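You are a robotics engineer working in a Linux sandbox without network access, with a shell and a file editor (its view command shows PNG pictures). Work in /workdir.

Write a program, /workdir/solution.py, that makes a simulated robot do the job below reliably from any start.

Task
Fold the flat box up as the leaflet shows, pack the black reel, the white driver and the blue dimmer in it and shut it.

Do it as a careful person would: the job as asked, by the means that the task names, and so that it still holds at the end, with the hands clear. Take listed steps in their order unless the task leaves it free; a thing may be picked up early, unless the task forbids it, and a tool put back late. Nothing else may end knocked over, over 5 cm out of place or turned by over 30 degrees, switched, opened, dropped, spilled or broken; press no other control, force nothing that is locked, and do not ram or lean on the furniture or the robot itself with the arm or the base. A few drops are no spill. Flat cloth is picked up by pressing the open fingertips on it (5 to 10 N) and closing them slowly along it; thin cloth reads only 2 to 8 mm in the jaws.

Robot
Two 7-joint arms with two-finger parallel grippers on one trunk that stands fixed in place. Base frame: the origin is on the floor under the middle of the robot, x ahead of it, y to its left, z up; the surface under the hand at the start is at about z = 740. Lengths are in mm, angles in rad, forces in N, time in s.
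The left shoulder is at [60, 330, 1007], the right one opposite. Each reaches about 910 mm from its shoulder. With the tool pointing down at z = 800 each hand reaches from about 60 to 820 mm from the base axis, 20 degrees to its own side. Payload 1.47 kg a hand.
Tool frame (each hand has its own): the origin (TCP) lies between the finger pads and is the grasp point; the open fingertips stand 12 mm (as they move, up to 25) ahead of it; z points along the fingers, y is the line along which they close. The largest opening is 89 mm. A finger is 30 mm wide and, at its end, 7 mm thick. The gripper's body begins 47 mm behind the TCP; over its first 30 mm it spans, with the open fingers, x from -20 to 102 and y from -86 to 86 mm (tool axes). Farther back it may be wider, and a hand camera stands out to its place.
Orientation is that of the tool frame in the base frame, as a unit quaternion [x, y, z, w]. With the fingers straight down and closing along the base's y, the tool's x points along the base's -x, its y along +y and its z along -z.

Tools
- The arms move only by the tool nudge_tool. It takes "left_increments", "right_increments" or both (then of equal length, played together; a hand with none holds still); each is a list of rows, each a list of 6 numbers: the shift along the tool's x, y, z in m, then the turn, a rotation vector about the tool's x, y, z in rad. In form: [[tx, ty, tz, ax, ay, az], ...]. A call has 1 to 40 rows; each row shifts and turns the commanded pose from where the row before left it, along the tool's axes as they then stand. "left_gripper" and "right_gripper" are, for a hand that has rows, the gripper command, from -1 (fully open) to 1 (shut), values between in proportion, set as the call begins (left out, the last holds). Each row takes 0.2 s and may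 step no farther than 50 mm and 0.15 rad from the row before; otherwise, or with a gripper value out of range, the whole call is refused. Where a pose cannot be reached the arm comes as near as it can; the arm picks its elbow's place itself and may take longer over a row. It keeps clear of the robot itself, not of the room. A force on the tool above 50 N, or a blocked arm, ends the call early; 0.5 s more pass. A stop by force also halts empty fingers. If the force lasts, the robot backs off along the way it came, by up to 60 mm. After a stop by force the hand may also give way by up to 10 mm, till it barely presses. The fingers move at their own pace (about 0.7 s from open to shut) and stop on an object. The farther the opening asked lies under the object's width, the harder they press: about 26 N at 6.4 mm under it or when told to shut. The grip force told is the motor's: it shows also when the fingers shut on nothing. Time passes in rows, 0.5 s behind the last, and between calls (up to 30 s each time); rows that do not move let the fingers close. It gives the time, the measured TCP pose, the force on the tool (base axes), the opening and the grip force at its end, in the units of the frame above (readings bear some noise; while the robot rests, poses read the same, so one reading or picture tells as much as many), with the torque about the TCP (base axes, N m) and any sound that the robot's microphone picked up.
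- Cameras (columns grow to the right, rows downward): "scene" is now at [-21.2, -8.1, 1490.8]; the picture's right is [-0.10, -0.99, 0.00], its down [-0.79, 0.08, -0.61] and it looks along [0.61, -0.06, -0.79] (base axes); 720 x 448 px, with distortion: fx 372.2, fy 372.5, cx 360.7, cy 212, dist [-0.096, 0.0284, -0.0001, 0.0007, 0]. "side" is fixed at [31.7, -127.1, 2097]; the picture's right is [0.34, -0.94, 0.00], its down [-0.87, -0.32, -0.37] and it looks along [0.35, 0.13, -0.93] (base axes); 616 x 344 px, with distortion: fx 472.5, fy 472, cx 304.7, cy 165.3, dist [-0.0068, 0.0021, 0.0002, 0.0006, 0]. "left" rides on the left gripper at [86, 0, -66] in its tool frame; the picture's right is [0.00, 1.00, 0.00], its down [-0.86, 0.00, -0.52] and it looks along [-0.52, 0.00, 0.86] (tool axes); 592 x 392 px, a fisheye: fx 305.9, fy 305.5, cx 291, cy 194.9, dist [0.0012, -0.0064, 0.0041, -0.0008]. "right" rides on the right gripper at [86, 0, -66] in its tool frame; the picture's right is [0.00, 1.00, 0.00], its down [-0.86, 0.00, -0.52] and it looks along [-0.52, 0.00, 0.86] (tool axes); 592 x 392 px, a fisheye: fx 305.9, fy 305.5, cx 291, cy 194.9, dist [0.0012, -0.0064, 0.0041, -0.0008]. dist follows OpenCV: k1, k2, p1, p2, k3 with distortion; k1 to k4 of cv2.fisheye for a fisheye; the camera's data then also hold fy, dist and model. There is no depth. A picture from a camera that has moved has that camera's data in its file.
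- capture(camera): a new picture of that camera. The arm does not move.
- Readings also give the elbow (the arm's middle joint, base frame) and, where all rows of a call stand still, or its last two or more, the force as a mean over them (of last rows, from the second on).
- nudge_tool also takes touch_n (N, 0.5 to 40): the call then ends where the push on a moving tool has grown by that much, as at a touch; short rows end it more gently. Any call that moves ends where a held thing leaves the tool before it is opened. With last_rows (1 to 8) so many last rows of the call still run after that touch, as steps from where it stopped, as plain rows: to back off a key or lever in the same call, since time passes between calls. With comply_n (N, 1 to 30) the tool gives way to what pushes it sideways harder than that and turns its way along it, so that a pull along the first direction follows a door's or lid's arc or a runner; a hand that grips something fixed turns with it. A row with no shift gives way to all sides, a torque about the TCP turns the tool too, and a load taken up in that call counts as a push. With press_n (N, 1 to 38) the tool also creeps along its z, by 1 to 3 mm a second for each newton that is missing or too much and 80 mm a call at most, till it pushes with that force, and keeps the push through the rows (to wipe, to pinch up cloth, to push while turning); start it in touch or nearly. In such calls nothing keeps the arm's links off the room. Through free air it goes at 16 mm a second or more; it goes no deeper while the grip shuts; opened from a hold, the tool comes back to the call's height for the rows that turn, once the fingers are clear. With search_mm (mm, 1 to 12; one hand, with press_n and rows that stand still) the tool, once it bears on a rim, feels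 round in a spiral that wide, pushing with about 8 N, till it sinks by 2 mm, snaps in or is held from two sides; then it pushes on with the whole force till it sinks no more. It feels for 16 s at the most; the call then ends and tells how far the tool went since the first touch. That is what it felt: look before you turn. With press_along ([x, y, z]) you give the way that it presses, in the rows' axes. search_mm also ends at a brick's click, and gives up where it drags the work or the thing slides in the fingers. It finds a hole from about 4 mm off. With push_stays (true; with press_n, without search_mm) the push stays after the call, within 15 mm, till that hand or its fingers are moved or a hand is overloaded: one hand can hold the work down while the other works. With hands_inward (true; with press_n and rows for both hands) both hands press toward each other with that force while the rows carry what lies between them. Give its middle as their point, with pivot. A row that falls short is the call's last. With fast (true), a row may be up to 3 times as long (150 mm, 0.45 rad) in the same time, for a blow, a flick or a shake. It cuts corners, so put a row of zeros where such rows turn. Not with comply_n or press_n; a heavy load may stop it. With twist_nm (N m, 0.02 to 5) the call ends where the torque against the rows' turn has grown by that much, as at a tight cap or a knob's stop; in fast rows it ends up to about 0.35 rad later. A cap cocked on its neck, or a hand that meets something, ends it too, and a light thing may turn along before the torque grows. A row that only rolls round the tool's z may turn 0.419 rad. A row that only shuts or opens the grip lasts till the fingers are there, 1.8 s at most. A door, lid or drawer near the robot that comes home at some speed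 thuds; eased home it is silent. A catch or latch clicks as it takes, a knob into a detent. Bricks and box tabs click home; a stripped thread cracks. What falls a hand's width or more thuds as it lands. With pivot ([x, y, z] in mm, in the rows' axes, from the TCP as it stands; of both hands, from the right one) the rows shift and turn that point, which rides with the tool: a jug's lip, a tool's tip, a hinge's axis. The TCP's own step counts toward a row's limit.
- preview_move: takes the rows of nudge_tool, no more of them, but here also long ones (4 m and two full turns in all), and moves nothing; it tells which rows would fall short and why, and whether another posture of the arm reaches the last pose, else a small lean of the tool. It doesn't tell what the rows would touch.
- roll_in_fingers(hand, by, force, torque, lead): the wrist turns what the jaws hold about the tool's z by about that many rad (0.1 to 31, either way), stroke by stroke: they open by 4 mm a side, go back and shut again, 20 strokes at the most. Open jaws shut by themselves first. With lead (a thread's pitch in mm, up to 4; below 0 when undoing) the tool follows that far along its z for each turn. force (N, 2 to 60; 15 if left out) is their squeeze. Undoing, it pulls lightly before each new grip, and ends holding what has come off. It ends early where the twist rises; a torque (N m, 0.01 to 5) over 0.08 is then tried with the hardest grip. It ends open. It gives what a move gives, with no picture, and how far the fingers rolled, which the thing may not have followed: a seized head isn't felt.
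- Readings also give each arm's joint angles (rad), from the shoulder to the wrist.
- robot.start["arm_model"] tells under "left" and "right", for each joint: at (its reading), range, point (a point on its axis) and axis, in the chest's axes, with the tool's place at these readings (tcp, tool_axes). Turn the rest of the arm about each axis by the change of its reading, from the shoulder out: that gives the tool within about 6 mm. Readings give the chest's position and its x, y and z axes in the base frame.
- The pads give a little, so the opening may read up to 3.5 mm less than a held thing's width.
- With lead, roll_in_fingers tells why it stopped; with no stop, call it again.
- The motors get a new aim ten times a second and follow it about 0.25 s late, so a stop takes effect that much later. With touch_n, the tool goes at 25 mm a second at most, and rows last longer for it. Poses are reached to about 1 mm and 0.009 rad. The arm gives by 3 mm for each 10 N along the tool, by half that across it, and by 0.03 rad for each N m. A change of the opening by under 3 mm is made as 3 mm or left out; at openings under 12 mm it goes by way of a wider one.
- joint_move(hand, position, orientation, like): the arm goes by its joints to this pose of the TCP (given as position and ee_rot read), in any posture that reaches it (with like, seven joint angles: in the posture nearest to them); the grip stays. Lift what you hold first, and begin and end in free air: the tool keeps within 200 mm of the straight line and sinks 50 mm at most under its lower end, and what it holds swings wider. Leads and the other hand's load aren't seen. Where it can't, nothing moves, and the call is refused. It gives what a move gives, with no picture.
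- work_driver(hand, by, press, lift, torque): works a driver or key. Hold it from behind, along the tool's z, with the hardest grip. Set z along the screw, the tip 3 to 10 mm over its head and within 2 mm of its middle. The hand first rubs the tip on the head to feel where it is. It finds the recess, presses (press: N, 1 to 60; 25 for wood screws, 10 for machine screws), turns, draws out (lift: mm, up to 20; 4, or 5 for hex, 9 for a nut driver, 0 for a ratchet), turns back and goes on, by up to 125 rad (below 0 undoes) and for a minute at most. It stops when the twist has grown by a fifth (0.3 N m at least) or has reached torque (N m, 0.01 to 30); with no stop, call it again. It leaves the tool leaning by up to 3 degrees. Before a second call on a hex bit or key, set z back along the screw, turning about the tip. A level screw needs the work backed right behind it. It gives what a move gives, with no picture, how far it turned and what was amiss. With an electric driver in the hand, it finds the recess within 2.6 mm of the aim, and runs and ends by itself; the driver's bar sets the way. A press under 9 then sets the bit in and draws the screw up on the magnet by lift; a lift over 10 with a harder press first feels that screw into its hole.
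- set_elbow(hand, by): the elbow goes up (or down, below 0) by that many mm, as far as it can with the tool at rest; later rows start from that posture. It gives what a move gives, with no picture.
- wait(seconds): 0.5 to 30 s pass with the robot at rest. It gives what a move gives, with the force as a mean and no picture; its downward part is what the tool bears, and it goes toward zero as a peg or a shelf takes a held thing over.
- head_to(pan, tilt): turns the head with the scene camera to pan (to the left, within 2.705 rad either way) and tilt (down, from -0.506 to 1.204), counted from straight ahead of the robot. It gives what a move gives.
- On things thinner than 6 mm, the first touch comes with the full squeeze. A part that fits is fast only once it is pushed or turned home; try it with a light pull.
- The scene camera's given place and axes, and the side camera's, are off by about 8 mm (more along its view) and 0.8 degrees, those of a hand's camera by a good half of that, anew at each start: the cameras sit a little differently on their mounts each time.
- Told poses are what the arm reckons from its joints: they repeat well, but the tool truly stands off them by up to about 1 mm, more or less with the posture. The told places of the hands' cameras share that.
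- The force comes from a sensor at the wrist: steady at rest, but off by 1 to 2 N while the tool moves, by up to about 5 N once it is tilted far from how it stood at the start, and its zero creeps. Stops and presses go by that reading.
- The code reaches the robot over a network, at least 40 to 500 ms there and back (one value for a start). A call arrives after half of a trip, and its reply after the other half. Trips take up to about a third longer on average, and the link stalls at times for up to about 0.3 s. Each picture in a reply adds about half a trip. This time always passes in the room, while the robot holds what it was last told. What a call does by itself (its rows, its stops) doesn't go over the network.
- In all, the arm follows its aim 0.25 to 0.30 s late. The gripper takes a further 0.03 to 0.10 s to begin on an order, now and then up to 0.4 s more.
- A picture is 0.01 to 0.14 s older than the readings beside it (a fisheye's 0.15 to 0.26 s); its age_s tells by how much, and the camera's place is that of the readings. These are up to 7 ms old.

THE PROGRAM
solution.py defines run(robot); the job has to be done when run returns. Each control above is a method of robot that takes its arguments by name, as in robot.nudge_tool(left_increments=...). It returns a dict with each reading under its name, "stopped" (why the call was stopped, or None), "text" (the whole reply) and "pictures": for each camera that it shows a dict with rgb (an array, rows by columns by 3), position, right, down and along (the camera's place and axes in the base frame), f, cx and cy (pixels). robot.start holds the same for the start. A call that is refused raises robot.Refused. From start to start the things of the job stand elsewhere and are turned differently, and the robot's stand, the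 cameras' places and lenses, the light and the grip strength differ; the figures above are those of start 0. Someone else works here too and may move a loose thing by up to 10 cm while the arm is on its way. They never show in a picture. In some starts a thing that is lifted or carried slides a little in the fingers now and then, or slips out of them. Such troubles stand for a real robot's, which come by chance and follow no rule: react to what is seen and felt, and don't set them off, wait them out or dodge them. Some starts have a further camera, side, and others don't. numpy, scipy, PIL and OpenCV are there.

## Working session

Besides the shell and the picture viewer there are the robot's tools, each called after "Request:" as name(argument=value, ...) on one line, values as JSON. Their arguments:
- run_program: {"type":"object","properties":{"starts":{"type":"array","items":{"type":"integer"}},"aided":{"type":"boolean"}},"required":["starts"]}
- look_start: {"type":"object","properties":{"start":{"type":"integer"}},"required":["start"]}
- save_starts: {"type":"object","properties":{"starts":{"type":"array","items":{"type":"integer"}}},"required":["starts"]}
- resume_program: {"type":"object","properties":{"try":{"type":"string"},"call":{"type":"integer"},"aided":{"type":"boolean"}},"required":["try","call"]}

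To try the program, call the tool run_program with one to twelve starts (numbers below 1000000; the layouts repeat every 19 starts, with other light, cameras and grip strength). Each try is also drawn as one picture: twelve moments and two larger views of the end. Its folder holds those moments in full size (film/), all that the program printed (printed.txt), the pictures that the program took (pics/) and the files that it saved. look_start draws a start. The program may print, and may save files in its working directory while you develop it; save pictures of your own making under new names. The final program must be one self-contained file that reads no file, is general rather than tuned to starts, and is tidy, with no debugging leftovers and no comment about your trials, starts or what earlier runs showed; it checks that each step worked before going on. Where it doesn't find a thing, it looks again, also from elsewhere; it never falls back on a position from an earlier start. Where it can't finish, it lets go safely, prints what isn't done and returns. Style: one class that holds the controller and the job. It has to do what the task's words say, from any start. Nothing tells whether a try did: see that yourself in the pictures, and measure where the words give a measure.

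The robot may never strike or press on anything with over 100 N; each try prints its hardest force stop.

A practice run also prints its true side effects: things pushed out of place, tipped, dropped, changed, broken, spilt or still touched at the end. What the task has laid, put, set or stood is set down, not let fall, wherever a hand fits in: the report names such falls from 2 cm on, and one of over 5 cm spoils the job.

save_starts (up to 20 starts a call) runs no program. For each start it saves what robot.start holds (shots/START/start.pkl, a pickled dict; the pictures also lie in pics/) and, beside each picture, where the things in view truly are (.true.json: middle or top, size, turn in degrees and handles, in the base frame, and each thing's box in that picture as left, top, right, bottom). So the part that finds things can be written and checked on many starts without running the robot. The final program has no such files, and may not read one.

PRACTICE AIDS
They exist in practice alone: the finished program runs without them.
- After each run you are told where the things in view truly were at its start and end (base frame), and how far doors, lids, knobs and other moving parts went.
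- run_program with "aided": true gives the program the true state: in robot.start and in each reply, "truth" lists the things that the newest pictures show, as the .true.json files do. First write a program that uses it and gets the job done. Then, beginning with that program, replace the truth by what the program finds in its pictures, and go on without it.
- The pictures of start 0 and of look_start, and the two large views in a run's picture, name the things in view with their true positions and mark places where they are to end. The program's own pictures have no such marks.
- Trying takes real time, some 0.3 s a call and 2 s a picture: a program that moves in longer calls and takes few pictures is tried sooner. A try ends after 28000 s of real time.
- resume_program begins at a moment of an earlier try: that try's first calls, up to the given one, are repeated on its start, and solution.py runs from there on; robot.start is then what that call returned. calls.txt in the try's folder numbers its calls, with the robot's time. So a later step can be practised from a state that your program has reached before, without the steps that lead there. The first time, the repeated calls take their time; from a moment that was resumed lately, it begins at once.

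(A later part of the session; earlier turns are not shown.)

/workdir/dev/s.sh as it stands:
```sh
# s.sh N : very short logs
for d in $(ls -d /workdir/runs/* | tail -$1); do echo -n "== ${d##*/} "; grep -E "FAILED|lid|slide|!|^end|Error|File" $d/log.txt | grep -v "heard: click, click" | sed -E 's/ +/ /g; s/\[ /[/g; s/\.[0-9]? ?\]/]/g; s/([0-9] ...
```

Request:
run_program(starts=[53,46,60,61,62,63,66,67,68,69,70,73], aided=true)

```text
start 53: the program ran to its end; ended at 1191 s after 513 calls; force stops 0; side effects: none; picture: runs/049_start53/film.png
truly, at the start (base frame, mm): flat box middle [360.0, -9.0, 741.0], turned 5.0 degrees; black reel middle [530.0, -311.0, 748.0], turned 89.0 degrees; flat box inside top [360.0, -7.0, 743.0], turned 5.0 degrees; white driver middle [419.0, -312.0, 749.0], turned -59.0 degrees; blue dimmer middle [263.0, -233.0, 749.0], turned 105.0 degrees; flat box right side middle [466.0, 1.0, 741.0], turned to 0.0 degrees (shut 90.0, open 0.0); flat box right back ear middle [455.0, 112.0, 741.0], turned to 0.0 degrees (shut 90.0, open 0.0); flat box right front ear middle [476.0, -111.0, 741.0], turned to -0.0 degrees (shut 90.0, open 0.0); box leaflet middle [712.0, 17.0, 873.0], turned -98.0 degrees; flat box back wall middle [349.0, 102.0, 741.0], turned to -0.0 degrees (shut 90.0, open 0.0); flat box front wall middle [371.0, -120.0, 741.0], turned to -0.0 degrees (shut 90.0, open 0.0); flat box wall top middle [373.0, -147.0, 741.0], turned to -0.0 degrees (shut 90.0, open 0.0); flat box inner wall middle [376.0, -175.0, 741.0], turned to 0.0 degrees (shut 90.0, open 0.0); flat box left side middle [254.0, -19.0, 741.0], turned to 0.0 degrees (shut 90.0, open 0.0); flat box right lid wing middle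 [435.0, 220.0, 741.0], turned to 0.0 degrees (shut 90.0, open 0.0); flat box left back ear middle [244.0, 91.0, 741.0], turned to 0.0 degrees (shut 90.0, open 0.0)
truly, at the end (base frame, mm): flat box middle [429.0, 60.0, 741.0], turned -7.0 degrees; black reel middle [402.0, 89.0, 751.0], turned 75.0 degrees; flat box inside top [430.0, 61.0, 743.0], turned -7.0 degrees; white driver middle [425.0, 23.0, 752.0], turned -7.0 degrees; blue dimmer middle [467.0, 84.0, 752.0], turned 172.0 degrees; white tray middle [410.0, 628.0, 753.0], turned -90.0 degrees
truly, parts that move: flat box right side turns from 90 (shut) to 0 (open) degrees: 0 at the start, 0 to 160.2 on the way, 91.5 at the end; flat box right back ear turns from 90 (shut) to 0 (open) degrees: 0 at the start, -76.6 to 162.2 on the way, 89.8 at the end; flat box right front ear turns from 90 (shut) to 0 (open) degrees: -0 at the start, -76.6 to 158.9 on the way, 89.6 at the end; flat box back wall turns from 90 (shut) to 0 (open) degrees: -0 at the start, -0.9 to 90.6 on the way, 87.5 at the end; flat box front wall turns from 90 (shut) to 0 (open) degrees: -0 at the start, -0 to 90.6 on the way, 89.4 at the end; flat box wall top turns from 90 (shut) to 0 (open) degrees: -0 at the start, -0 to 97.8 on the way, 88.6 at the end; flat box inner wall turns from 90 (shut) to 0 (open) degrees: 0 at the start, 0 to 108.9 on the way, 90.6 at the end; flat box left side turns from 90 (shut) to 0 (open) degrees: 0 at the start, 0 to 157.5 on the way, 90.5 at the end
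While trying to pack the black reel: the black reel is not in the jaws
The box is folded, packed and shut.

start 46: the program ran to its end; ended at 1294 s after 526 calls; force stops 0; side effects: none; picture: runs/049_start46/film.png
truly, at the start (base frame, mm): flat box middle [485.0, 221.0, 741.0], turned 21.0 degrees; black reel middle [461.0, -184.0, 748.0], turned 150.0 degrees; flat box inside top [484.0, 223.0, 743.0], turned 21.0 degrees; white driver middle [448.0, -22.0, 749.0], turned -168.0 degrees; blue dimmer middle [703.0, -60.0, 749.0], turned -64.0 degrees; flat box back wall middle [445.0, 325.0, 741.0], turned to -0.0 degrees (shut 90.0, open 0.0); flat box right back ear middle [544.0, 363.0, 741.0], turned to 0.0 degrees (shut 90.0, open 0.0); flat box right side middle [584.0, 259.0, 741.0], turned to -0.0 degrees (shut 90.0, open 0.0); flat box lid middle [407.0, 424.0, 741.0], turned to -0.0 degrees (shut 90.0, open 0.0); flat box right lid wing middle [495.0, 462.0, 741.0], turned to 0.0 degrees (shut 90.0, open 0.0); flat box left back ear middle [346.0, 287.0, 741.0], turned to 0.0 degrees (shut 90.0, open 0.0); flat box left lid wing middle [316.0, 393.0, 741.0], turned to 0.0 degrees (shut 90.0, open 0.0); box leaflet middle [779.0, 316.0, 873.0], turned -77.0 degrees; flat box left side middle [386.0, 183.0, 741.0], turned to 0.0 degrees (shut 90.0, open 0.0); flat box inner wall middle [544.0, 66.0, 741.0], turned to -0.0 degrees (shut 90.0, open 0.0); flat box left front ear middle [426.0, 78.0, 741.0], turned to -0.0 degrees (shut 90.0, open 0.0)
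truly, at the end (base frame, mm): flat box middle [434.0, 84.0, 741.0], turned 0.0 degrees; black reel middle [403.0, 112.0, 751.0], turned 150.0 degrees; flat box inside top [434.0, 86.0, 743.0], turned 0.0 degrees; white driver middle [436.0, 48.0, 752.0], turned -180.0 degrees; blue dimmer middle [467.0, 113.0, 752.0], turned 0.0 degrees
truly, parts that move: flat box back wall turns from 90 (shut) to 0 (open) degrees: -0 at the start, -0.7 to 90.6 on the way, 87.5 at the end; flat box right back ear turns from 90 (shut) to 0 (open) degrees: 0 at the start, -76.2 to 163.5 on the way, 89.5 at the end; flat box right side turns from 90 (shut) to 0 (open) degrees: -0 at the start, -0 to 160.1 on the way, 91.5 at the end; flat box lid turns from 90 (shut) to 0 (open) degrees: -0 at the start, -0 to 93.1 on the way, 93.1 at the end; flat box right lid wing turns from 90 (shut) to 0 (open) degrees: 0 at the start, 0 to 166 on the way, 95.9 at the end; flat box left back ear turns from 90 (shut) to 0 (open) degrees: 0 at the start, -71.2 to 162.4 on the way, 89.5 at the end; flat box left lid wing turns from 90 (shut) to 0 (open) degrees: 0 at the start, 0 to 158.6 on the way, 92.1 at the end; flat box left side turns from 90 (shut) to 0 (open) degrees: 0 at the start, 0 to 158.5 on the way, 90.7 at the end
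The box is folded, packed and shut.

start 60: the program ran to its end; ended at 1327 s after 574 calls; force stops 0; side effects: none; picture: runs/049_start60/film.png
truly, at the start (base frame, mm): flat box middle [585.0, -3.0, 741.0], turned 2.0 degrees; black reel middle [512.0, -359.0, 748.0], turned -20.0 degrees; flat box inside top [585.0, -1.0, 743.0], turned 2.0 degrees; white driver middle [634.0, -277.0, 749.0], turned 106.0 degrees; blue dimmer middle [721.0, -249.0, 749.0], turned 7.0 degrees; flat box left back ear middle [474.0, 103.0, 741.0], turned to 0.0 degrees (shut 90.0, open 0.0); flat box left side middle [479.0, -7.0, 741.0], turned to 0.0 degrees (shut 90.0, open 0.0); flat box back wall middle [580.0, 108.0, 741.0], turned to -0.0 degrees (shut 90.0, open 0.0); flat box left lid wing middle [480.0, 213.0, 741.0], turned to 0.0 degrees (shut 90.0, open 0.0); flat box lid middle [576.0, 214.0, 741.0], turned to 0.0 degrees (shut 90.0, open 0.0); flat box left front ear middle [483.0, -120.0, 741.0], turned to -0.0 degrees (shut 90.0, open 0.0); flat box inner wall middle [591.0, -169.0, 741.0], turned to 0.0 degrees (shut 90.0, open 0.0); flat box front wall middle [589.0, -114.0, 741.0], turned to -0.0 degrees (shut 90.0, open 0.0); flat box wall top middle [590.0, -142.0, 741.0], turned to -0.0 degrees (shut 90.0, open 0.0); flat box right back ear middle [686.0, 112.0, 741.0], turned to 0.0 degrees (shut 90.0, open 0.0); flat box right side middle [691.0, 1.0, 741.0], turned to 0.0 degrees (shut 90.0, open 0.0)
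truly, at the end (base frame, mm): flat box middle [482.0, -28.0, 741.0], turned 1.0 degrees; black reel middle [451.0, -4.0, 751.0], turned -19.0 degrees; flat box inside top [482.0, -26.0, 743.0], turned 1.0 degrees; white driver middle [484.0, -65.0, 752.0], turned -178.0 degrees; blue dimmer middle [515.0, 0.0, 752.0], turned 2.0 degrees; flat box wall top middle [484.0, -111.0, 791.0], turned to 89.3 degrees (shut 90.0, open 0.0); flat box left front ear middle [432.0, -112.0, 766.0], turned to 89.6 degrees (shut 90.0, open 0.0); flat box front wall middle [484.0, -114.0, 766.0], turned to 89.4 degrees (shut 90.0, open 0.0); flat box inner wall middle [484.0, -107.0, 766.0], turned to 89.8 degrees (shut 90.0, open 0.0); flat box lid flap middle [484.0, -103.0, 767.0], turned to 86.2 degrees (shut 90.0, open 0.0)
truly, parts that move: flat box left back ear turns from 90 (shut) to 0 (open) degrees: 0 at the start, -66.4 to 164.8 on the way, 89.5 at the end; flat box left side turns from 90 (shut) to 0 (open) degrees: 0 at the start, 0 to 157 on the way, 90.9 at the end; flat box back wall turns from 90 (shut) to 0 (open) degrees: -0 at the start, -1 to 90.6 on the way, 87.5 at the end; flat box left lid wing turns from 90 (shut) to 0 (open) degrees: 0 at the start, 0 to 157.3 on the way, 91.1 at the end; flat box lid turns from 90 (shut) to 0 (open) degrees: 0 at the start, 0 to 93.5 on the way, 93.5 at the end; flat box left front ear turns from 90 (shut) to 0 (open) degrees: -0 at the start, -66.4 to 160.8 on the way, 89.6 at the end; flat box inner wall turns from 90 (shut) to 0 (open) degrees: 0 at the start, 0 to 109.1 on the way, 89.8 at the end; flat box front wall turns from 90 (shut) to 0 (open) degrees: -0 at the start, -0 to 90.6 on the way, 89.4 at the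 end
While trying to pack the black reel: the black reel is not in the jaws
The box is folded, packed and shut.

start 61: the program ran to its end; ended at 179 s after 60 calls; force stops 0; side effects: none; picture: runs/049_start61/film.png
truly, at the start (base frame, mm): flat box middle [425.0, 66.0, 741.0], turned 21.0 degrees; black reel middle [376.0, -230.0, 748.0], turned -141.0 degrees; flat box inside top [425.0, 67.0, 743.0], turned 21.0 degrees; white driver middle [691.0, -87.0, 749.0], turned 136.0 degrees; blue dimmer middle [582.0, -162.0, 749.0], turned 121.0 degrees; flat box back wall middle [386.0, 170.0, 741.0], turned to -0.0 degrees (shut 90.0, open 0.0); flat box left side middle [326.0, 28.0, 741.0], turned to 0.0 degrees (shut 90.0, open 0.0); flat box left back ear middle [287.0, 132.0, 741.0], turned to 0.0 degrees (shut 90.0, open 0.0); flat box inner wall middle [484.0, -90.0, 741.0], turned to 0.0 degrees (shut 90.0, open 0.0); flat box right side middle [525.0, 103.0, 741.0], turned to 0.0 degrees (shut 90.0, open 0.0); flat box right back ear middle [485.0, 207.0, 741.0], turned to 0.0 degrees (shut 90.0, open 0.0); flat box front wall middle [465.0, -38.0, 741.0], turned to -0.0 degrees (shut 90.0, open 0.0); flat box wall top middle [474.0, -64.0, 741.0], turned to -0.0 degrees (shut 90.0, open 0.0); flat box left front ear middle [366.0, -77.0, 741.0], turned to -0.0 degrees (shut 90.0, open 0.0); flat box lid middle [348.0, 269.0, 741.0], turned to 0.0 degrees (shut 90.0, open 0.0); flat box left lid wing middle [258.0, 238.0, 741.0], turned to 0.0 degrees (shut 90.0, open 0.0)
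truly, at the end (base frame, mm): flat box middle [425.0, 66.0, 741.0], turned 21.0 degrees; black reel middle [376.0, -230.0, 748.0], turned -141.0 degrees; flat box inside top [425.0, 67.0, 743.0], turned 21.0 degrees; white driver middle [691.0, -87.0, 749.0], turned 136.0 degrees; blue dimmer middle [498.0, -413.0, 749.0], turned 179.0 degrees; flat box lid flap middle [313.0, 364.0, 741.0], turned to 0.0 degrees (shut 90.0, open 0.0)
truly, parts that move: flat box back wall turns from 90 (shut) to 0 (open) degrees: -0 at the start, -0 to -0 on the way, -0 at the end; flat box left side turns from 90 (shut) to 0 (open) degrees: 0 at the start, 0 to 0 on the way, 0 at the end; flat box left back ear turns from 90 (shut) to 0 (open) degrees: 0 at the start, 0 to 0 on the way, 0 at the end; flat box inner wall turns from 90 (shut) to 0 (open) degrees: 0 at the start, 0 to 0 on the way, 0 at the end; flat box right side turns from 90 (shut) to 0 (open) degrees: 0 at the start, 0 to 0 on the way, 0 at the end; flat box right back ear turns from 90 (shut) to 0 (open) degrees: 0 at the start, 0 to 0 on the way, 0 at the end; flat box front wall turns from 90 (shut) to 0 (open) degrees: -0 at the start, -0 to -0 on the way, -0 at the end; flat box wall top turns from 90 (shut) to 0 (open) degrees: -0 at the start, -0 to -0 on the way, -0 at the end
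While trying to fold up the near side: stopped in row 5 (right hand): the held thing left the tool; the commanded pose is now the measured one
While trying to fold up the near side: there is no room for the hands
While trying to fold up the near side: there is no room for the hands
While trying to fold up the near side: there is no room for the hands
While trying to fold up the near side: there is no room for the hands
While trying to fold up the near side: there is no room for the hands
Stopped: it did not work in six tries. Not done: fold up the near side, fold up the far side, fold in the far back ear, fold in the near back ear, fold in the far front ear, fold in the near front ear, roll the front wall over, fold up the near wing, fold up the far wing, crease the flap, raise the back wall, pack the black reel, pack the white driver, pack the blue dimmer, shut the lid.

start 62: the program ran to its end; ended at 1146 s after 496 calls; force stops 0; side effects: none; picture: runs/049_start62/film.png
truly, at the start (base frame, mm): flat box middle [391.0, 52.0, 741.0], turned 18.0 degrees; black reel middle [395.0, -204.0, 748.0], turned 39.0 degrees; flat box inside top [391.0, 53.0, 743.0], turned 18.0 degrees; white driver middle [284.0, -215.0, 749.0], turned -97.0 degrees; blue dimmer middle [521.0, -209.0, 749.0], turned -27.0 degrees; flat box right side middle [492.0, 84.0, 741.0], turned to 0.0 degrees (shut 90.0, open 0.0); flat box right back ear middle [458.0, 190.0, 741.0], turned to 0.0 degrees (shut 90.0, open 0.0); flat box back wall middle [357.0, 158.0, 741.0], turned to -0.0 degrees (shut 90.0, open 0.0); box leaflet middle [689.0, 92.0, 873.0], turned -78.0 degrees; flat box right front ear middle [527.0, -23.0, 741.0], turned to -0.0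 degrees (shut 90.0, open 0.0); flat box front wall middle [425.0, -54.0, 741.0], turned to -0.0 degrees (shut 90.0, open 0.0); flat box left side middle [290.0, 19.0, 741.0], turned to 0.0 degrees (shut 90.0, open 0.0); flat box right lid wing middle [416.0, 291.0, 741.0], turned to 0.0 degrees (shut 90.0, open 0.0); flat box wall top middle [434.0, -81.0, 741.0], turned to -0.0 degrees (shut 90.0, open 0.0); flat box left back ear middle [257.0, 125.0, 741.0], turned to 0.0 degrees (shut 90.0, open 0.0); flat box lid middle [325.0, 259.0, 741.0], turned to 0.0 degrees (shut 90.0, open 0.0)
truly, at the end (base frame, mm): flat box middle [426.0, 88.0, 741.0], turned 0.0 degrees; black reel middle [392.0, 115.0, 751.0], turned 39.0 degrees; flat box inside top [426.0, 89.0, 743.0], turned 0.0 degrees; white driver middle [426.0, 51.0, 752.0], turned 180.0 degrees; blue dimmer middle [459.0, 117.0, 752.0], turned 0.0 degrees; white tray middle [410.0, 628.0, 753.0], turned -90.0 degrees
truly, parts that move: flat box right side turns from 90 (shut) to 0 (open) degrees: 0 at the start, 0 to 159.8 on the way, 91.5 at the end; flat box right back ear turns from 90 (shut) to 0 (open) degrees: 0 at the start, -75.4 to 163.1 on the way, 89.5 at the end; flat box back wall turns from 90 (shut) to 0 (open) degrees: -0 at the start, -0.8 to 90.6 on the way, 87.5 at the end; flat box right front ear turns from 90 (shut) to 0 (open) degrees: -0 at the start, -75.4 to 161.1 on the way, 89.6 at the end; flat box front wall turns from 90 (shut) to 0 (open) degrees: -0 at the start, -0 to 90.6 on the way, 89.4 at the end; flat box left side turns from 90 (shut) to 0 (open) degrees: 0 at the start, 0 to 157.9 on the way, 90.7 at the end; flat box right lid wing turns from 90 (shut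) to 0 (open) degrees: 0 at the start, 0 to 166.2 on the way, 95.4 at the end; flat box wall top turns from 90 (shut) to 0 (open) degrees: -0 at the start, -0 to 97.8 on the way, 87.8 at the end
While trying to pack the white driver: stopped in row 6 (right hand): the held thing left the tool; the commanded pose is now the measured one
While trying to pack the white driver: stopped in row 8 (right hand): the held thing left the tool; the commanded pose is now the measured one
The box is folded, packed and shut.

start 63: the program ran to its end; ended at 1384 s after 535 calls; force stops 0; side effects: none; picture: runs/049_start63/film.png
truly, at the start (base frame, mm): flat box middle [472.0, 168.0, 741.0], turned -3.0 degrees; black reel middle [330.0, -36.0, 748.0], turned 165.0 degrees; flat box inside top [472.0, 169.0, 743.0], turned -3.0 degrees; white driver middle [580.0, -176.0, 749.0], turned 100.0 degrees; blue dimmer middle [469.0, -115.0, 749.0], turned -177.0 degrees; flat box left side middle [366.0, 173.0, 741.0], turned to 0.0 degrees (shut 90.0, open 0.0); flat box back wall middle [478.0, 279.0, 741.0], turned to -0.0 degrees (shut 90.0, open 0.0); flat box left back ear middle [372.0, 284.0, 741.0], turned to 0.0 degrees (shut 90.0, open 0.0); flat box front wall middle [466.0, 57.0, 741.0], turned to -0.0 degrees (shut 90.0, open 0.0); flat box left front ear middle [360.0, 61.0, 741.0], turned to -0.0 degrees (shut 90.0, open 0.0); flat box right side middle [578.0, 162.0, 741.0], turned to 0.0 degrees (shut 90.0, open 0.0); flat box wall top middle [464.0, 29.0, 741.0], turned to -0.0 degrees (shut 90.0, open 0.0); flat box right back ear middle [584.0, 273.0, 741.0], turned to 0.0 degrees (shut 90.0, open 0.0); flat box inner wall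 middle [463.0, 1.0, 741.0], turned to 0.0 degrees (shut 90.0, open 0.0); flat box right front ear middle [572.0, 50.0, 741.0], turned to -0.0 degrees (shut 90.0, open 0.0); flat box lid middle [483.0, 385.0, 741.0], turned to 0.0 degrees (shut 90.0, open 0.0)
truly, at the end (base frame, mm): flat box middle [445.0, 131.0, 741.0], turned -12.0 degrees; black reel middle [419.0, 167.0, 751.0], turned 153.0 degrees; flat box inside top [446.0, 132.0, 743.0], turned -12.0 degrees; white driver middle [438.0, 96.0, 752.0], turned 167.0 degrees; blue dimmer middle [486.0, 154.0, 752.0], turned 168.0 degrees
truly, parts that move: flat box left side turns from 90 (shut) to 0 (open) degrees: 0 at the start, 0 to 159.5 on the way, 90.5 at the end; flat box back wall turns from 90 (shut) to 0 (open) degrees: -0 at the start, -0.9 to 90.6 on the way, 87.5 at the end; flat box left back ear turns from 90 (shut) to 0 (open) degrees: 0 at the start, -74.2 to 161.4 on the way, 89.5 at the end; flat box front wall turns from 90 (shut) to 0 (open) degrees: -0 at the start, -0 to 90.6 on the way, 89.4 at the end; flat box left front ear turns from 90 (shut) to 0 (open) degrees: -0 at the start, -74.3 to 162.6 on the way, 89.6 at the end; flat box right side turns from 90 (shut) to 0 (open) degrees: 0 at the start, 0 to 160.1 on the way, 91.5 at the end; flat box wall top turns from 90 (shut) to 0 (open) degrees: -0 at the start, -0 to 98.6 on the way, 87.1 at the end; flat box right back ear turns from 90 (shut) to 0 (open) degrees: 0 at the start, -76.2 to 162.4 on the way, 89.5 at the end
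While trying to pack the blue dimmer: the blue dimmer is not in the jaws
The box is folded, packed and shut.

start 66: the program ran to its end; ended at 1163 s after 499 calls; force stops 0; side effects: none; picture: runs/049_start66/film.png
truly, at the start (base frame, mm): flat box middle [480.0, 202.0, 741.0], turned -31.0 degrees; black reel middle [701.0, -115.0, 748.0], turned -154.0 degrees; flat box inside top [481.0, 204.0, 743.0], turned -31.0 degrees; white driver middle [474.0, -168.0, 749.0], turned -142.0 degrees; blue dimmer middle [472.0, -48.0, 749.0], turned 107.0 degrees; flat box front wall middle [423.0, 106.0, 741.0], turned to -0.0 degrees (shut 90.0, open 0.0); flat box wall top middle [409.0, 82.0, 741.0], turned to -0.0 degrees (shut 90.0, open 0.0); flat box left front ear middle [332.0, 159.0, 741.0], turned to -0.0 degrees (shut 90.0, open 0.0); flat box left side middle [389.0, 256.0, 741.0], turned to 0.0 degrees (shut 90.0, open 0.0); flat box inner wall middle [395.0, 59.0, 741.0], turned to 0.0 degrees (shut 90.0, open 0.0); flat box right front ear middle [514.0, 51.0, 741.0], turned to -0.0 degrees (shut 90.0, open 0.0); flat box right side middle [571.0, 148.0, 741.0], turned to 0.0 degrees (shut 90.0, open 0.0); flat box back wall middle [537.0, 298.0, 741.0], turned to -0.0 degrees (shut 90.0, open 0.0); flat box left back ear middle [445.0, 351.0, 741.0], turned to 0.0 degrees (shut 90.0, open 0.0); flat box right back ear middle [628.0, 243.0, 741.0], turned to 0.0 degrees (shut 90.0, open 0.0); flat box lid middle [591.0, 389.0, 741.0], turned to 0.0 degrees (shut 90.0, open 0.0)
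truly, at the end (base frame, mm): flat box middle [436.0, 133.0, 741.0], turned -13.0 degrees; black reel middle [411.0, 168.0, 751.0], turned -48.0 degrees; flat box inside top [436.0, 135.0, 743.0], turned -13.0 degrees; white driver middle [429.0, 99.0, 752.0], turned 167.0 degrees; blue dimmer middle [477.0, 155.0, 752.0], turned 166.0 degrees
truly, parts that move: flat box front wall turns from 90 (shut) to 0 (open) degrees: -0 at the start, -0 to 90.7 on the way, 89.4 at the end; flat box wall top turns from 90 (shut) to 0 (open) degrees: -0 at the start, -0 to 98.1 on the way, 87.3 at the end; flat box left front ear turns from 90 (shut) to 0 (open) degrees: -0 at the start, -76.5 to 161.4 on the way, 89.6 at the end; flat box left side turns from 90 (shut) to 0 (open) degrees: 0 at the start, 0 to 160.2 on the way, 90.4 at the end; flat box inner wall turns from 90 (shut) to 0 (open) degrees: 0 at the start, 0 to 108.5 on the way, 91.9 at the end; flat box right front ear turns from 90 (shut) to 0 (open) degrees: -0 at the start, -76.2 to 162.9 on the way, 89.6 at the end; flat box right side turns from 90 (shut) to 0 (open) degrees: 0 at the start, 0 to 160.1 on the way, 91.5 at the end; flat box back wall turns from 90 (shut) to 0 (open) degrees: -0 at the start, -0.9 to 90.6 on the way, 87.4 at the end
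The box is folded, packed and shut.

start 67: the program ran to its end; ended at 1222 s after 530 calls; force stops 0; side effects: none; picture: runs/049_start67/film.png
truly, at the start (base frame, mm): flat box middle [501.0, 130.0, 741.0], turned 23.0 degrees; black reel middle [622.0, -127.0, 748.0], turned -30.0 degrees; flat box inside top [500.0, 132.0, 743.0], turned 23.0 degrees; white driver middle [416.0, -180.0, 749.0], turned 120.0 degrees; blue dimmer middle [333.0, -93.0, 749.0], turned -121.0 degrees; box leaflet middle [774.0, 200.0, 873.0], turned -90.0 degrees; flat box right side middle [598.0, 172.0, 741.0], turned to 0.0 degrees (shut 90.0, open 0.0); flat box right back ear middle [555.0, 274.0, 741.0], turned to 0.0 degrees (shut 90.0, open 0.0); flat box right front ear middle [643.0, 68.0, 741.0], turned to -0.0 degrees (shut 90.0, open 0.0); flat box back wall middle [457.0, 232.0, 741.0], turned to -0.0 degrees (shut 90.0, open 0.0); flat box right lid wing middle [502.0, 371.0, 741.0], turned to 0.0 degrees (shut 90.0, open 0.0); flat box front wall middle [545.0, 28.0, 741.0], turned to -0.0 degrees (shut 90.0, open 0.0); flat box wall top middle [556.0, 2.0, 741.0], turned to -0.0 degrees (shut 90.0, open 0.0); flat box lid middle [415.0, 330.0, 741.0], turned to 0.0 degrees (shut 90.0, open 0.0); flat box inner wall middle [567.0, -23.0, 741.0], turned to 0.0 degrees (shut 90.0, open 0.0); flat box left side middle [403.0, 88.0, 741.0], turned to 0.0 degrees (shut 90.0, open 0.0)
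truly, at the end (base frame, mm): flat box middle [408.0, 146.0, 741.0], turned -6.0 degrees; black reel middle [379.0, 175.0, 751.0], turned -35.0 degrees; flat box inside top [408.0, 147.0, 743.0], turned -6.0 degrees; white driver middle [405.0, 110.0, 752.0], turned 174.0 degrees; blue dimmer middle [445.0, 172.0, 752.0], turned 174.0 degrees
truly, parts that move: flat box right side turns from 90 (shut) to 0 (open) degrees: 0 at the start, 0 to 159.7 on the way, 91.4 at the end; flat box right back ear turns from 90 (shut) to 0 (open) degrees: 0 at the start, -75.1 to 162 on the way, 89.5 at the end; flat box right front ear turns from 90 (shut) to 0 (open) degrees: -0 at the start, -75.1 to 160.8 on the way, 89.6 at the end; flat box back wall turns from 90 (shut) to 0 (open) degrees: -0 at the start, -0.8 to 90.7 on the way, 87.5 at the end; flat box right lid wing turns from 90 (shut) to 0 (open) degrees: 0 at the start, 0 to 163 on the way, 93.7 at the end; flat box front wall turns from 90 (shut) to 0 (open) degrees: -0 at the start, -0 to 90.6 on the way, 89.4 at the end; flat box wall top turns from 90 (shut) to 0 (open) degrees: -0 at the start, -0 to 98.4 on the way, 88.4 at the end; flat box lid turns from 90 (shut) to 0 (open) degrees: 0 at the start, -0.1 to 93 on the way, 93 at the end
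The box is folded, packed and shut.

start 68: the program ran to its end; ended at 1298 s after 484 calls; force stops 0; side effects: none; picture: runs/049_start68/film.png
truly, at the start (base frame, mm): flat box middle [349.0, 69.0, 741.0], turned -27.0 degrees; black reel middle [236.0, -257.0, 748.0], turned -10.0 degrees; flat box inside top [350.0, 71.0, 743.0], turned -27.0 degrees; white driver middle [366.0, -203.0, 749.0], turned 96.0 degrees; blue dimmer middle [457.0, -272.0, 749.0], turned 77.0 degrees; flat box right side middle [443.0, 21.0, 741.0], turned to 0.0 degrees (shut 90.0, open 0.0); flat box right back ear middle [494.0, 119.0, 741.0], turned to 0.0 degrees (shut 90.0, open 0.0); flat box right front ear middle [392.0, -79.0, 741.0], turned to -0.0 degrees (shut 90.0, open 0.0); flat box back wall middle [400.0, 168.0, 741.0], turned to -0.0 degrees (shut 90.0, open 0.0); flat box front wall middle [298.0, -30.0, 741.0], turned to -0.0 degrees (shut 90.0, open 0.0); flat box wall top middle [285.0, -54.0, 741.0], turned to -0.0 degrees (shut 90.0, open 0.0); flat box right lid wing middle [536.0, 221.0, 741.0], turned to 0.0 degrees (shut 90.0, open 0.0); flat box inner wall middle [273.0, -79.0, 741.0], turned to 0.0 degrees (shut 90.0, open 0.0); flat box left side middle [255.0, 118.0, 741.0], turned to -0.0 degrees (shut 90.0, open 0.0); box leaflet middle [746.0, 140.0, 873.0], turned -86.0 degrees; flat box lid middle [449.0, 262.0, 741.0], turned to 0.0 degrees (shut 90.0, open 0.0)
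truly, at the end (base frame, mm): flat box middle [474.0, 95.0, 741.0], turned 12.0 degrees; black reel middle [437.0, 115.0, 751.0], turned -18.0 degrees; white driver middle [481.0, 61.0, 752.0], turned -169.0 degrees; blue dimmer middle [499.0, 130.0, 752.0], turned 11.0 degrees; white tray middle [410.0, 628.0, 753.0], turned -90.0 degrees
truly, parts that move: flat box right side turns from 90 (shut) to 0 (open) degrees: 0 at the start, 0 to 160.1 on the way, 91.5 at the end; flat box right back ear turns from 90 (shut) to 0 (open) degrees: 0 at the start, -76.4 to 162.6 on the way, 89.5 at the end; flat box right front ear turns from 90 (shut) to 0 (open) degrees: -0 at the start, -76.4 to 158.9 on the way, 89.6 at the end; flat box back wall turns from 90 (shut) to 0 (open) degrees: -0 at the start, -0.8 to 90.6 on the way, 87.4 at the end; flat box front wall turns from 90 (shut) to 0 (open) degrees: -0 at the start, -0 to 90.6 on the way, 89.4 at the end; flat box wall top turns from 90 (shut) to 0 (open) degrees: -0 at the start, -0 to 97.9 on the way, 87.5 at the end; flat box right lid wing turns from 90 (shut) to 0 (open) degrees: 0 at the start, 0 to 163.5 on the way, 95 at the end; flat box inner wall turns from 90 (shut) to 0 (open) degrees: 0 at the start, 0 to 109.1 on the way, 91.6 at the end
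The box is folded, packed and shut.

start 69: the program ran to its end; ended at 1345 s after 540 calls; force stops 0; side effects: none; picture: runs/049_start69/film.png
truly, at the start (base frame, mm): flat box middle [422.0, 71.0, 741.0], turned 15.0 degrees; black reel middle [518.0, -181.0, 748.0], turned -132.0 degrees; flat box inside top [422.0, 73.0, 743.0], turned 15.0 degrees; white driver middle [469.0, -386.0, 749.0], turned -37.0 degrees; blue dimmer middle [616.0, -245.0, 749.0], turned 58.0 degrees; flat box right side middle [525.0, 99.0, 741.0], turned to -0.0 degrees (shut 90.0, open 0.0); flat box back wall middle [393.0, 178.0, 741.0], turned to -0.0 degrees (shut 90.0, open 0.0); flat box right back ear middle [495.0, 206.0, 741.0], turned to 0.0 degrees (shut 90.0, open 0.0); flat box front wall middle [452.0, -36.0, 741.0], turned to -0.0 degrees (shut 90.0, open 0.0); flat box left side middle [320.0, 43.0, 741.0], turned to -0.0 degrees (shut 90.0, open 0.0); flat box right front ear middle [554.0, -9.0, 741.0], turned to -0.0 degrees (shut 90.0, open 0.0); flat box wall top middle [459.0, -63.0, 741.0], turned to -0.0 degrees (shut 90.0, open 0.0); flat box left back ear middle [291.0, 150.0, 741.0], turned to 0.0 degrees (shut 90.0, open 0.0); flat box inner wall middle [467.0, -90.0, 741.0], turned to -0.0 degrees (shut 90.0, open 0.0); flat box left front ear middle [350.0, -65.0, 741.0], turned to -0.0 degrees (shut 90.0, open 0.0); flat box lid middle [365.0, 281.0, 741.0], turned to -0.0 degrees (shut 90.0, open 0.0)
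truly, at the end (base frame, mm): flat box middle [444.0, 54.0, 741.0], turned 12.0 degrees; black reel middle [405.0, 75.0, 751.0], turned -122.0 degrees; flat box inside top [443.0, 55.0, 743.0], turned 12.0 degrees; blue dimmer middle [470.0, 91.0, 752.0], turned 13.0 degrees; white tray middle [510.0, 578.0, 753.0], turned -90.0 degrees
truly, parts that move: flat box right side turns from 90 (shut) to 0 (open) degrees: -0 at the start, -0 to 159.8 on the way, 91.5 at the end; flat box back wall turns from 90 (shut) to 0 (open) degrees: -0 at the start, -0.8 to 90.5 on the way, 87.5 at the end; flat box right back ear turns from 90 (shut) to 0 (open) degrees: 0 at the start, -75.4 to 163.2 on the way, 89.5 at the end; flat box front wall turns from 90 (shut) to 0 (open) degrees: -0 at the start, -0 to 90.6 on the way, 89.4 at the end; flat box left side turns from 90 (shut) to 0 (open) degrees: -0 at the start, -0 to 158.7 on the way, 90.7 at the end; flat box right front ear turns from 90 (shut) to 0 (open) degrees: -0 at the start, -75.5 to 161.6 on the way, 89.6 at the end; flat box wall top turns from 90 (shut) to 0 (open) degrees: -0 at the start, -0 to 98.9 on the way, 88.7 at the end; flat box left back ear turns from 90 (shut) to 0 (open) degrees: 0 at the start, -71.8 to 159.4 on the way, 89.5 at the end
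The box is folded, packed and shut.

start 70: the program ran to its end; ended at 1119 s after 469 calls; force stops 0; side effects: none; picture: runs/049_start70/film.png
truly, at the start (base frame, mm): flat box middle [426.0, 90.0, 741.0], turned 5.0 degrees; black reel middle [373.0, -298.0, 748.0], turned -175.0 degrees; flat box inside top [426.0, 92.0, 743.0], turned 5.0 degrees; white driver middle [355.0, -185.0, 749.0], turned -37.0 degrees; blue dimmer middle [467.0, -226.0, 749.0], turned -54.0 degrees; flat box left side middle [320.0, 80.0, 741.0], turned to 0.0 degrees (shut 90.0, open 0.0); flat box front wall middle [436.0, -21.0, 741.0], turned to -0.0 degrees (shut 90.0, open 0.0); flat box left front ear middle [331.0, -32.0, 741.0], turned to -0.0 degrees (shut 90.0, open 0.0); flat box wall top middle [439.0, -49.0, 741.0], turned to -0.0 degrees (shut 90.0, open 0.0); flat box back wall middle [415.0, 201.0, 741.0], turned to -0.0 degrees (shut 90.0, open 0.0); flat box left back ear middle [310.0, 190.0, 741.0], turned to 0.0 degrees (shut 90.0, open 0.0); flat box right side middle [531.0, 100.0, 741.0], turned to 0.0 degrees (shut 90.0, open 0.0); flat box inner wall middle [441.0, -76.0, 741.0], turned to 0.0 degrees (shut 90.0, open 0.0); flat box right front ear middle [542.0, -12.0, 741.0], turned to -0.0 degrees (shut 90.0, open 0.0); flat box right back ear middle [521.0, 210.0, 741.0], turned to 0.0 degrees (shut 90.0, open 0.0); flat box lid middle [405.0, 306.0, 741.0], turned to 0.0 degrees (shut 90.0, open 0.0)
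truly, at the end (base frame, mm): flat box middle [415.0, 91.0, 741.0], turned -6.0 degrees; black reel middle [386.0, 123.0, 751.0], turned -142.0 degrees; flat box inside top [415.0, 93.0, 743.0], turned -6.0 degrees; white driver middle [410.0, 58.0, 752.0], turned -6.0 degrees; blue dimmer middle [451.0, 118.0, 752.0], turned -7.0 degrees; white tray middle [410.0, 628.0, 753.0], turned -90.0 degrees
truly, parts that move: flat box left side turns from 90 (shut) to 0 (open) degrees: 0 at the start, 0 to 158.9 on the way, 91.5 at the end; flat box front wall turns from 90 (shut) to 0 (open) degrees: -0 at the start, -0 to 90.6 on the way, 89.4 at the end; flat box left front ear turns from 90 (shut) to 0 (open) degrees: -0 at the start, -72.5 to 162.5 on the way, 89.6 at the end; flat box wall top turns from 90 (shut) to 0 (open) degrees: -0 at the start, -0 to 98 on the way, 87.5 at the end; flat box back wall turns from 90 (shut) to 0 (open) degrees: -0 at the start, -1 to 90.7 on the way, 87.4 at the end; flat box left back ear turns from 90 (shut) to 0 (open) degrees: 0 at the start, -72.4 to 162.3 on the way, 89.5 at the end; flat box right side turns from 90 (shut) to 0 (open) degrees: 0 at the start, 0 to 160.1 on the way, 91.5 at the end; flat box inner wall turns from 90 (shut) to 0 (open) degrees: 0 at the start, 0 to 109.1 on the way, 91.6 at the end
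The box is folded, packed and shut.

start 73: the program ran to its end; ended at 1309 s after 512 calls; force stops 0; side effects: none; picture: runs/049_start73/film.png
truly, at the start (base frame, mm): flat box middle [478.0, 124.0, 741.0], turned -15.0 degrees; black reel middle [486.0, -155.0, 748.0], turned -94.0 degrees; flat box inside top [479.0, 126.0, 743.0], turned -15.0 degrees; white driver middle [671.0, -30.0, 749.0], turned -105.0 degrees; blue dimmer middle [652.0, -139.0, 749.0], turned -10.0 degrees; flat box back wall middle [507.0, 231.0, 741.0], turned to -0.0 degrees (shut 90.0, open 0.0); flat box left back ear middle [405.0, 259.0, 741.0], turned to 0.0 degrees (shut 90.0, open 0.0); flat box lid middle [535.0, 334.0, 741.0], turned to 0.0 degrees (shut 90.0, open 0.0); flat box right back ear middle [610.0, 203.0, 741.0], turned to 0.0 degrees (shut 90.0, open 0.0); flat box left side middle [376.0, 152.0, 741.0], turned to -0.0 degrees (shut 90.0, open 0.0); flat box left lid wing middle [444.0, 362.0, 741.0], turned to 0.0 degrees (shut 90.0, open 0.0); flat box right side middle [581.0, 96.0, 741.0], turned to 0.0 degrees (shut 90.0, open 0.0); flat box right lid wing middle [629.0, 311.0, 741.0], turned to 0.0 degrees (shut 90.0, open 0.0); flat box front wall middle [449.0, 17.0, 741.0], turned to -0.0 degrees (shut 90.0, open 0.0); flat box lid flap middle [562.0, 431.0, 741.0], turned to 0.0 degrees (shut 90.0, open 0.0); flat box left front ear middle [346.0, 43.0, 741.0], turned to -0.0 degrees (shut 90.0, open 0.0)
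truly, at the end (base frame, mm): flat box middle [473.0, 118.0, 741.0], turned -12.0 degrees; black reel middle [450.0, 153.0, 751.0], turned -107.0 degrees; flat box inside top [474.0, 120.0, 743.0], turned -12.0 degrees; white driver middle [468.0, 83.0, 752.0], turned -12.0 degrees; blue dimmer middle [512.0, 141.0, 752.0], turned -11.0 degrees
truly, parts that move: flat box back wall turns from 90 (shut) to 0 (open) degrees: -0 at the start, -0.9 to 90.6 on the way, 87.5 at the end; flat box left back ear turns from 90 (shut) to 0 (open) degrees: 0 at the start, -74 to 164.1 on the way, 89.5 at the end; flat box lid turns from 90 (shut) to 0 (open) degrees: 0 at the start, 0 to 93.5 on the way, 93.5 at the end; flat box right back ear turns from 90 (shut) to 0 (open) degrees: 0 at the start, -76.1 to 162.3 on the way, 89.5 at the end; flat box left side turns from 90 (shut) to 0 (open) degrees: -0 at the start, -0 to 159.3 on the way, 91.5 at the end; flat box left lid wing turns from 90 (shut) to 0 (open) degrees: 0 at the start, 0 to 160.5 on the way, 93.4 at the end; flat box right side turns from 90 (shut) to 0 (open) degrees: 0 at the start, 0 to 160.1 on the way, 91.5 at the end; flat box right lid wing turns from 90 (shut) to 0 (open) degrees: 0 at the start, 0 to 165.9 on the way, 95.7 at the end
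The box is folded, packed and shut.
```

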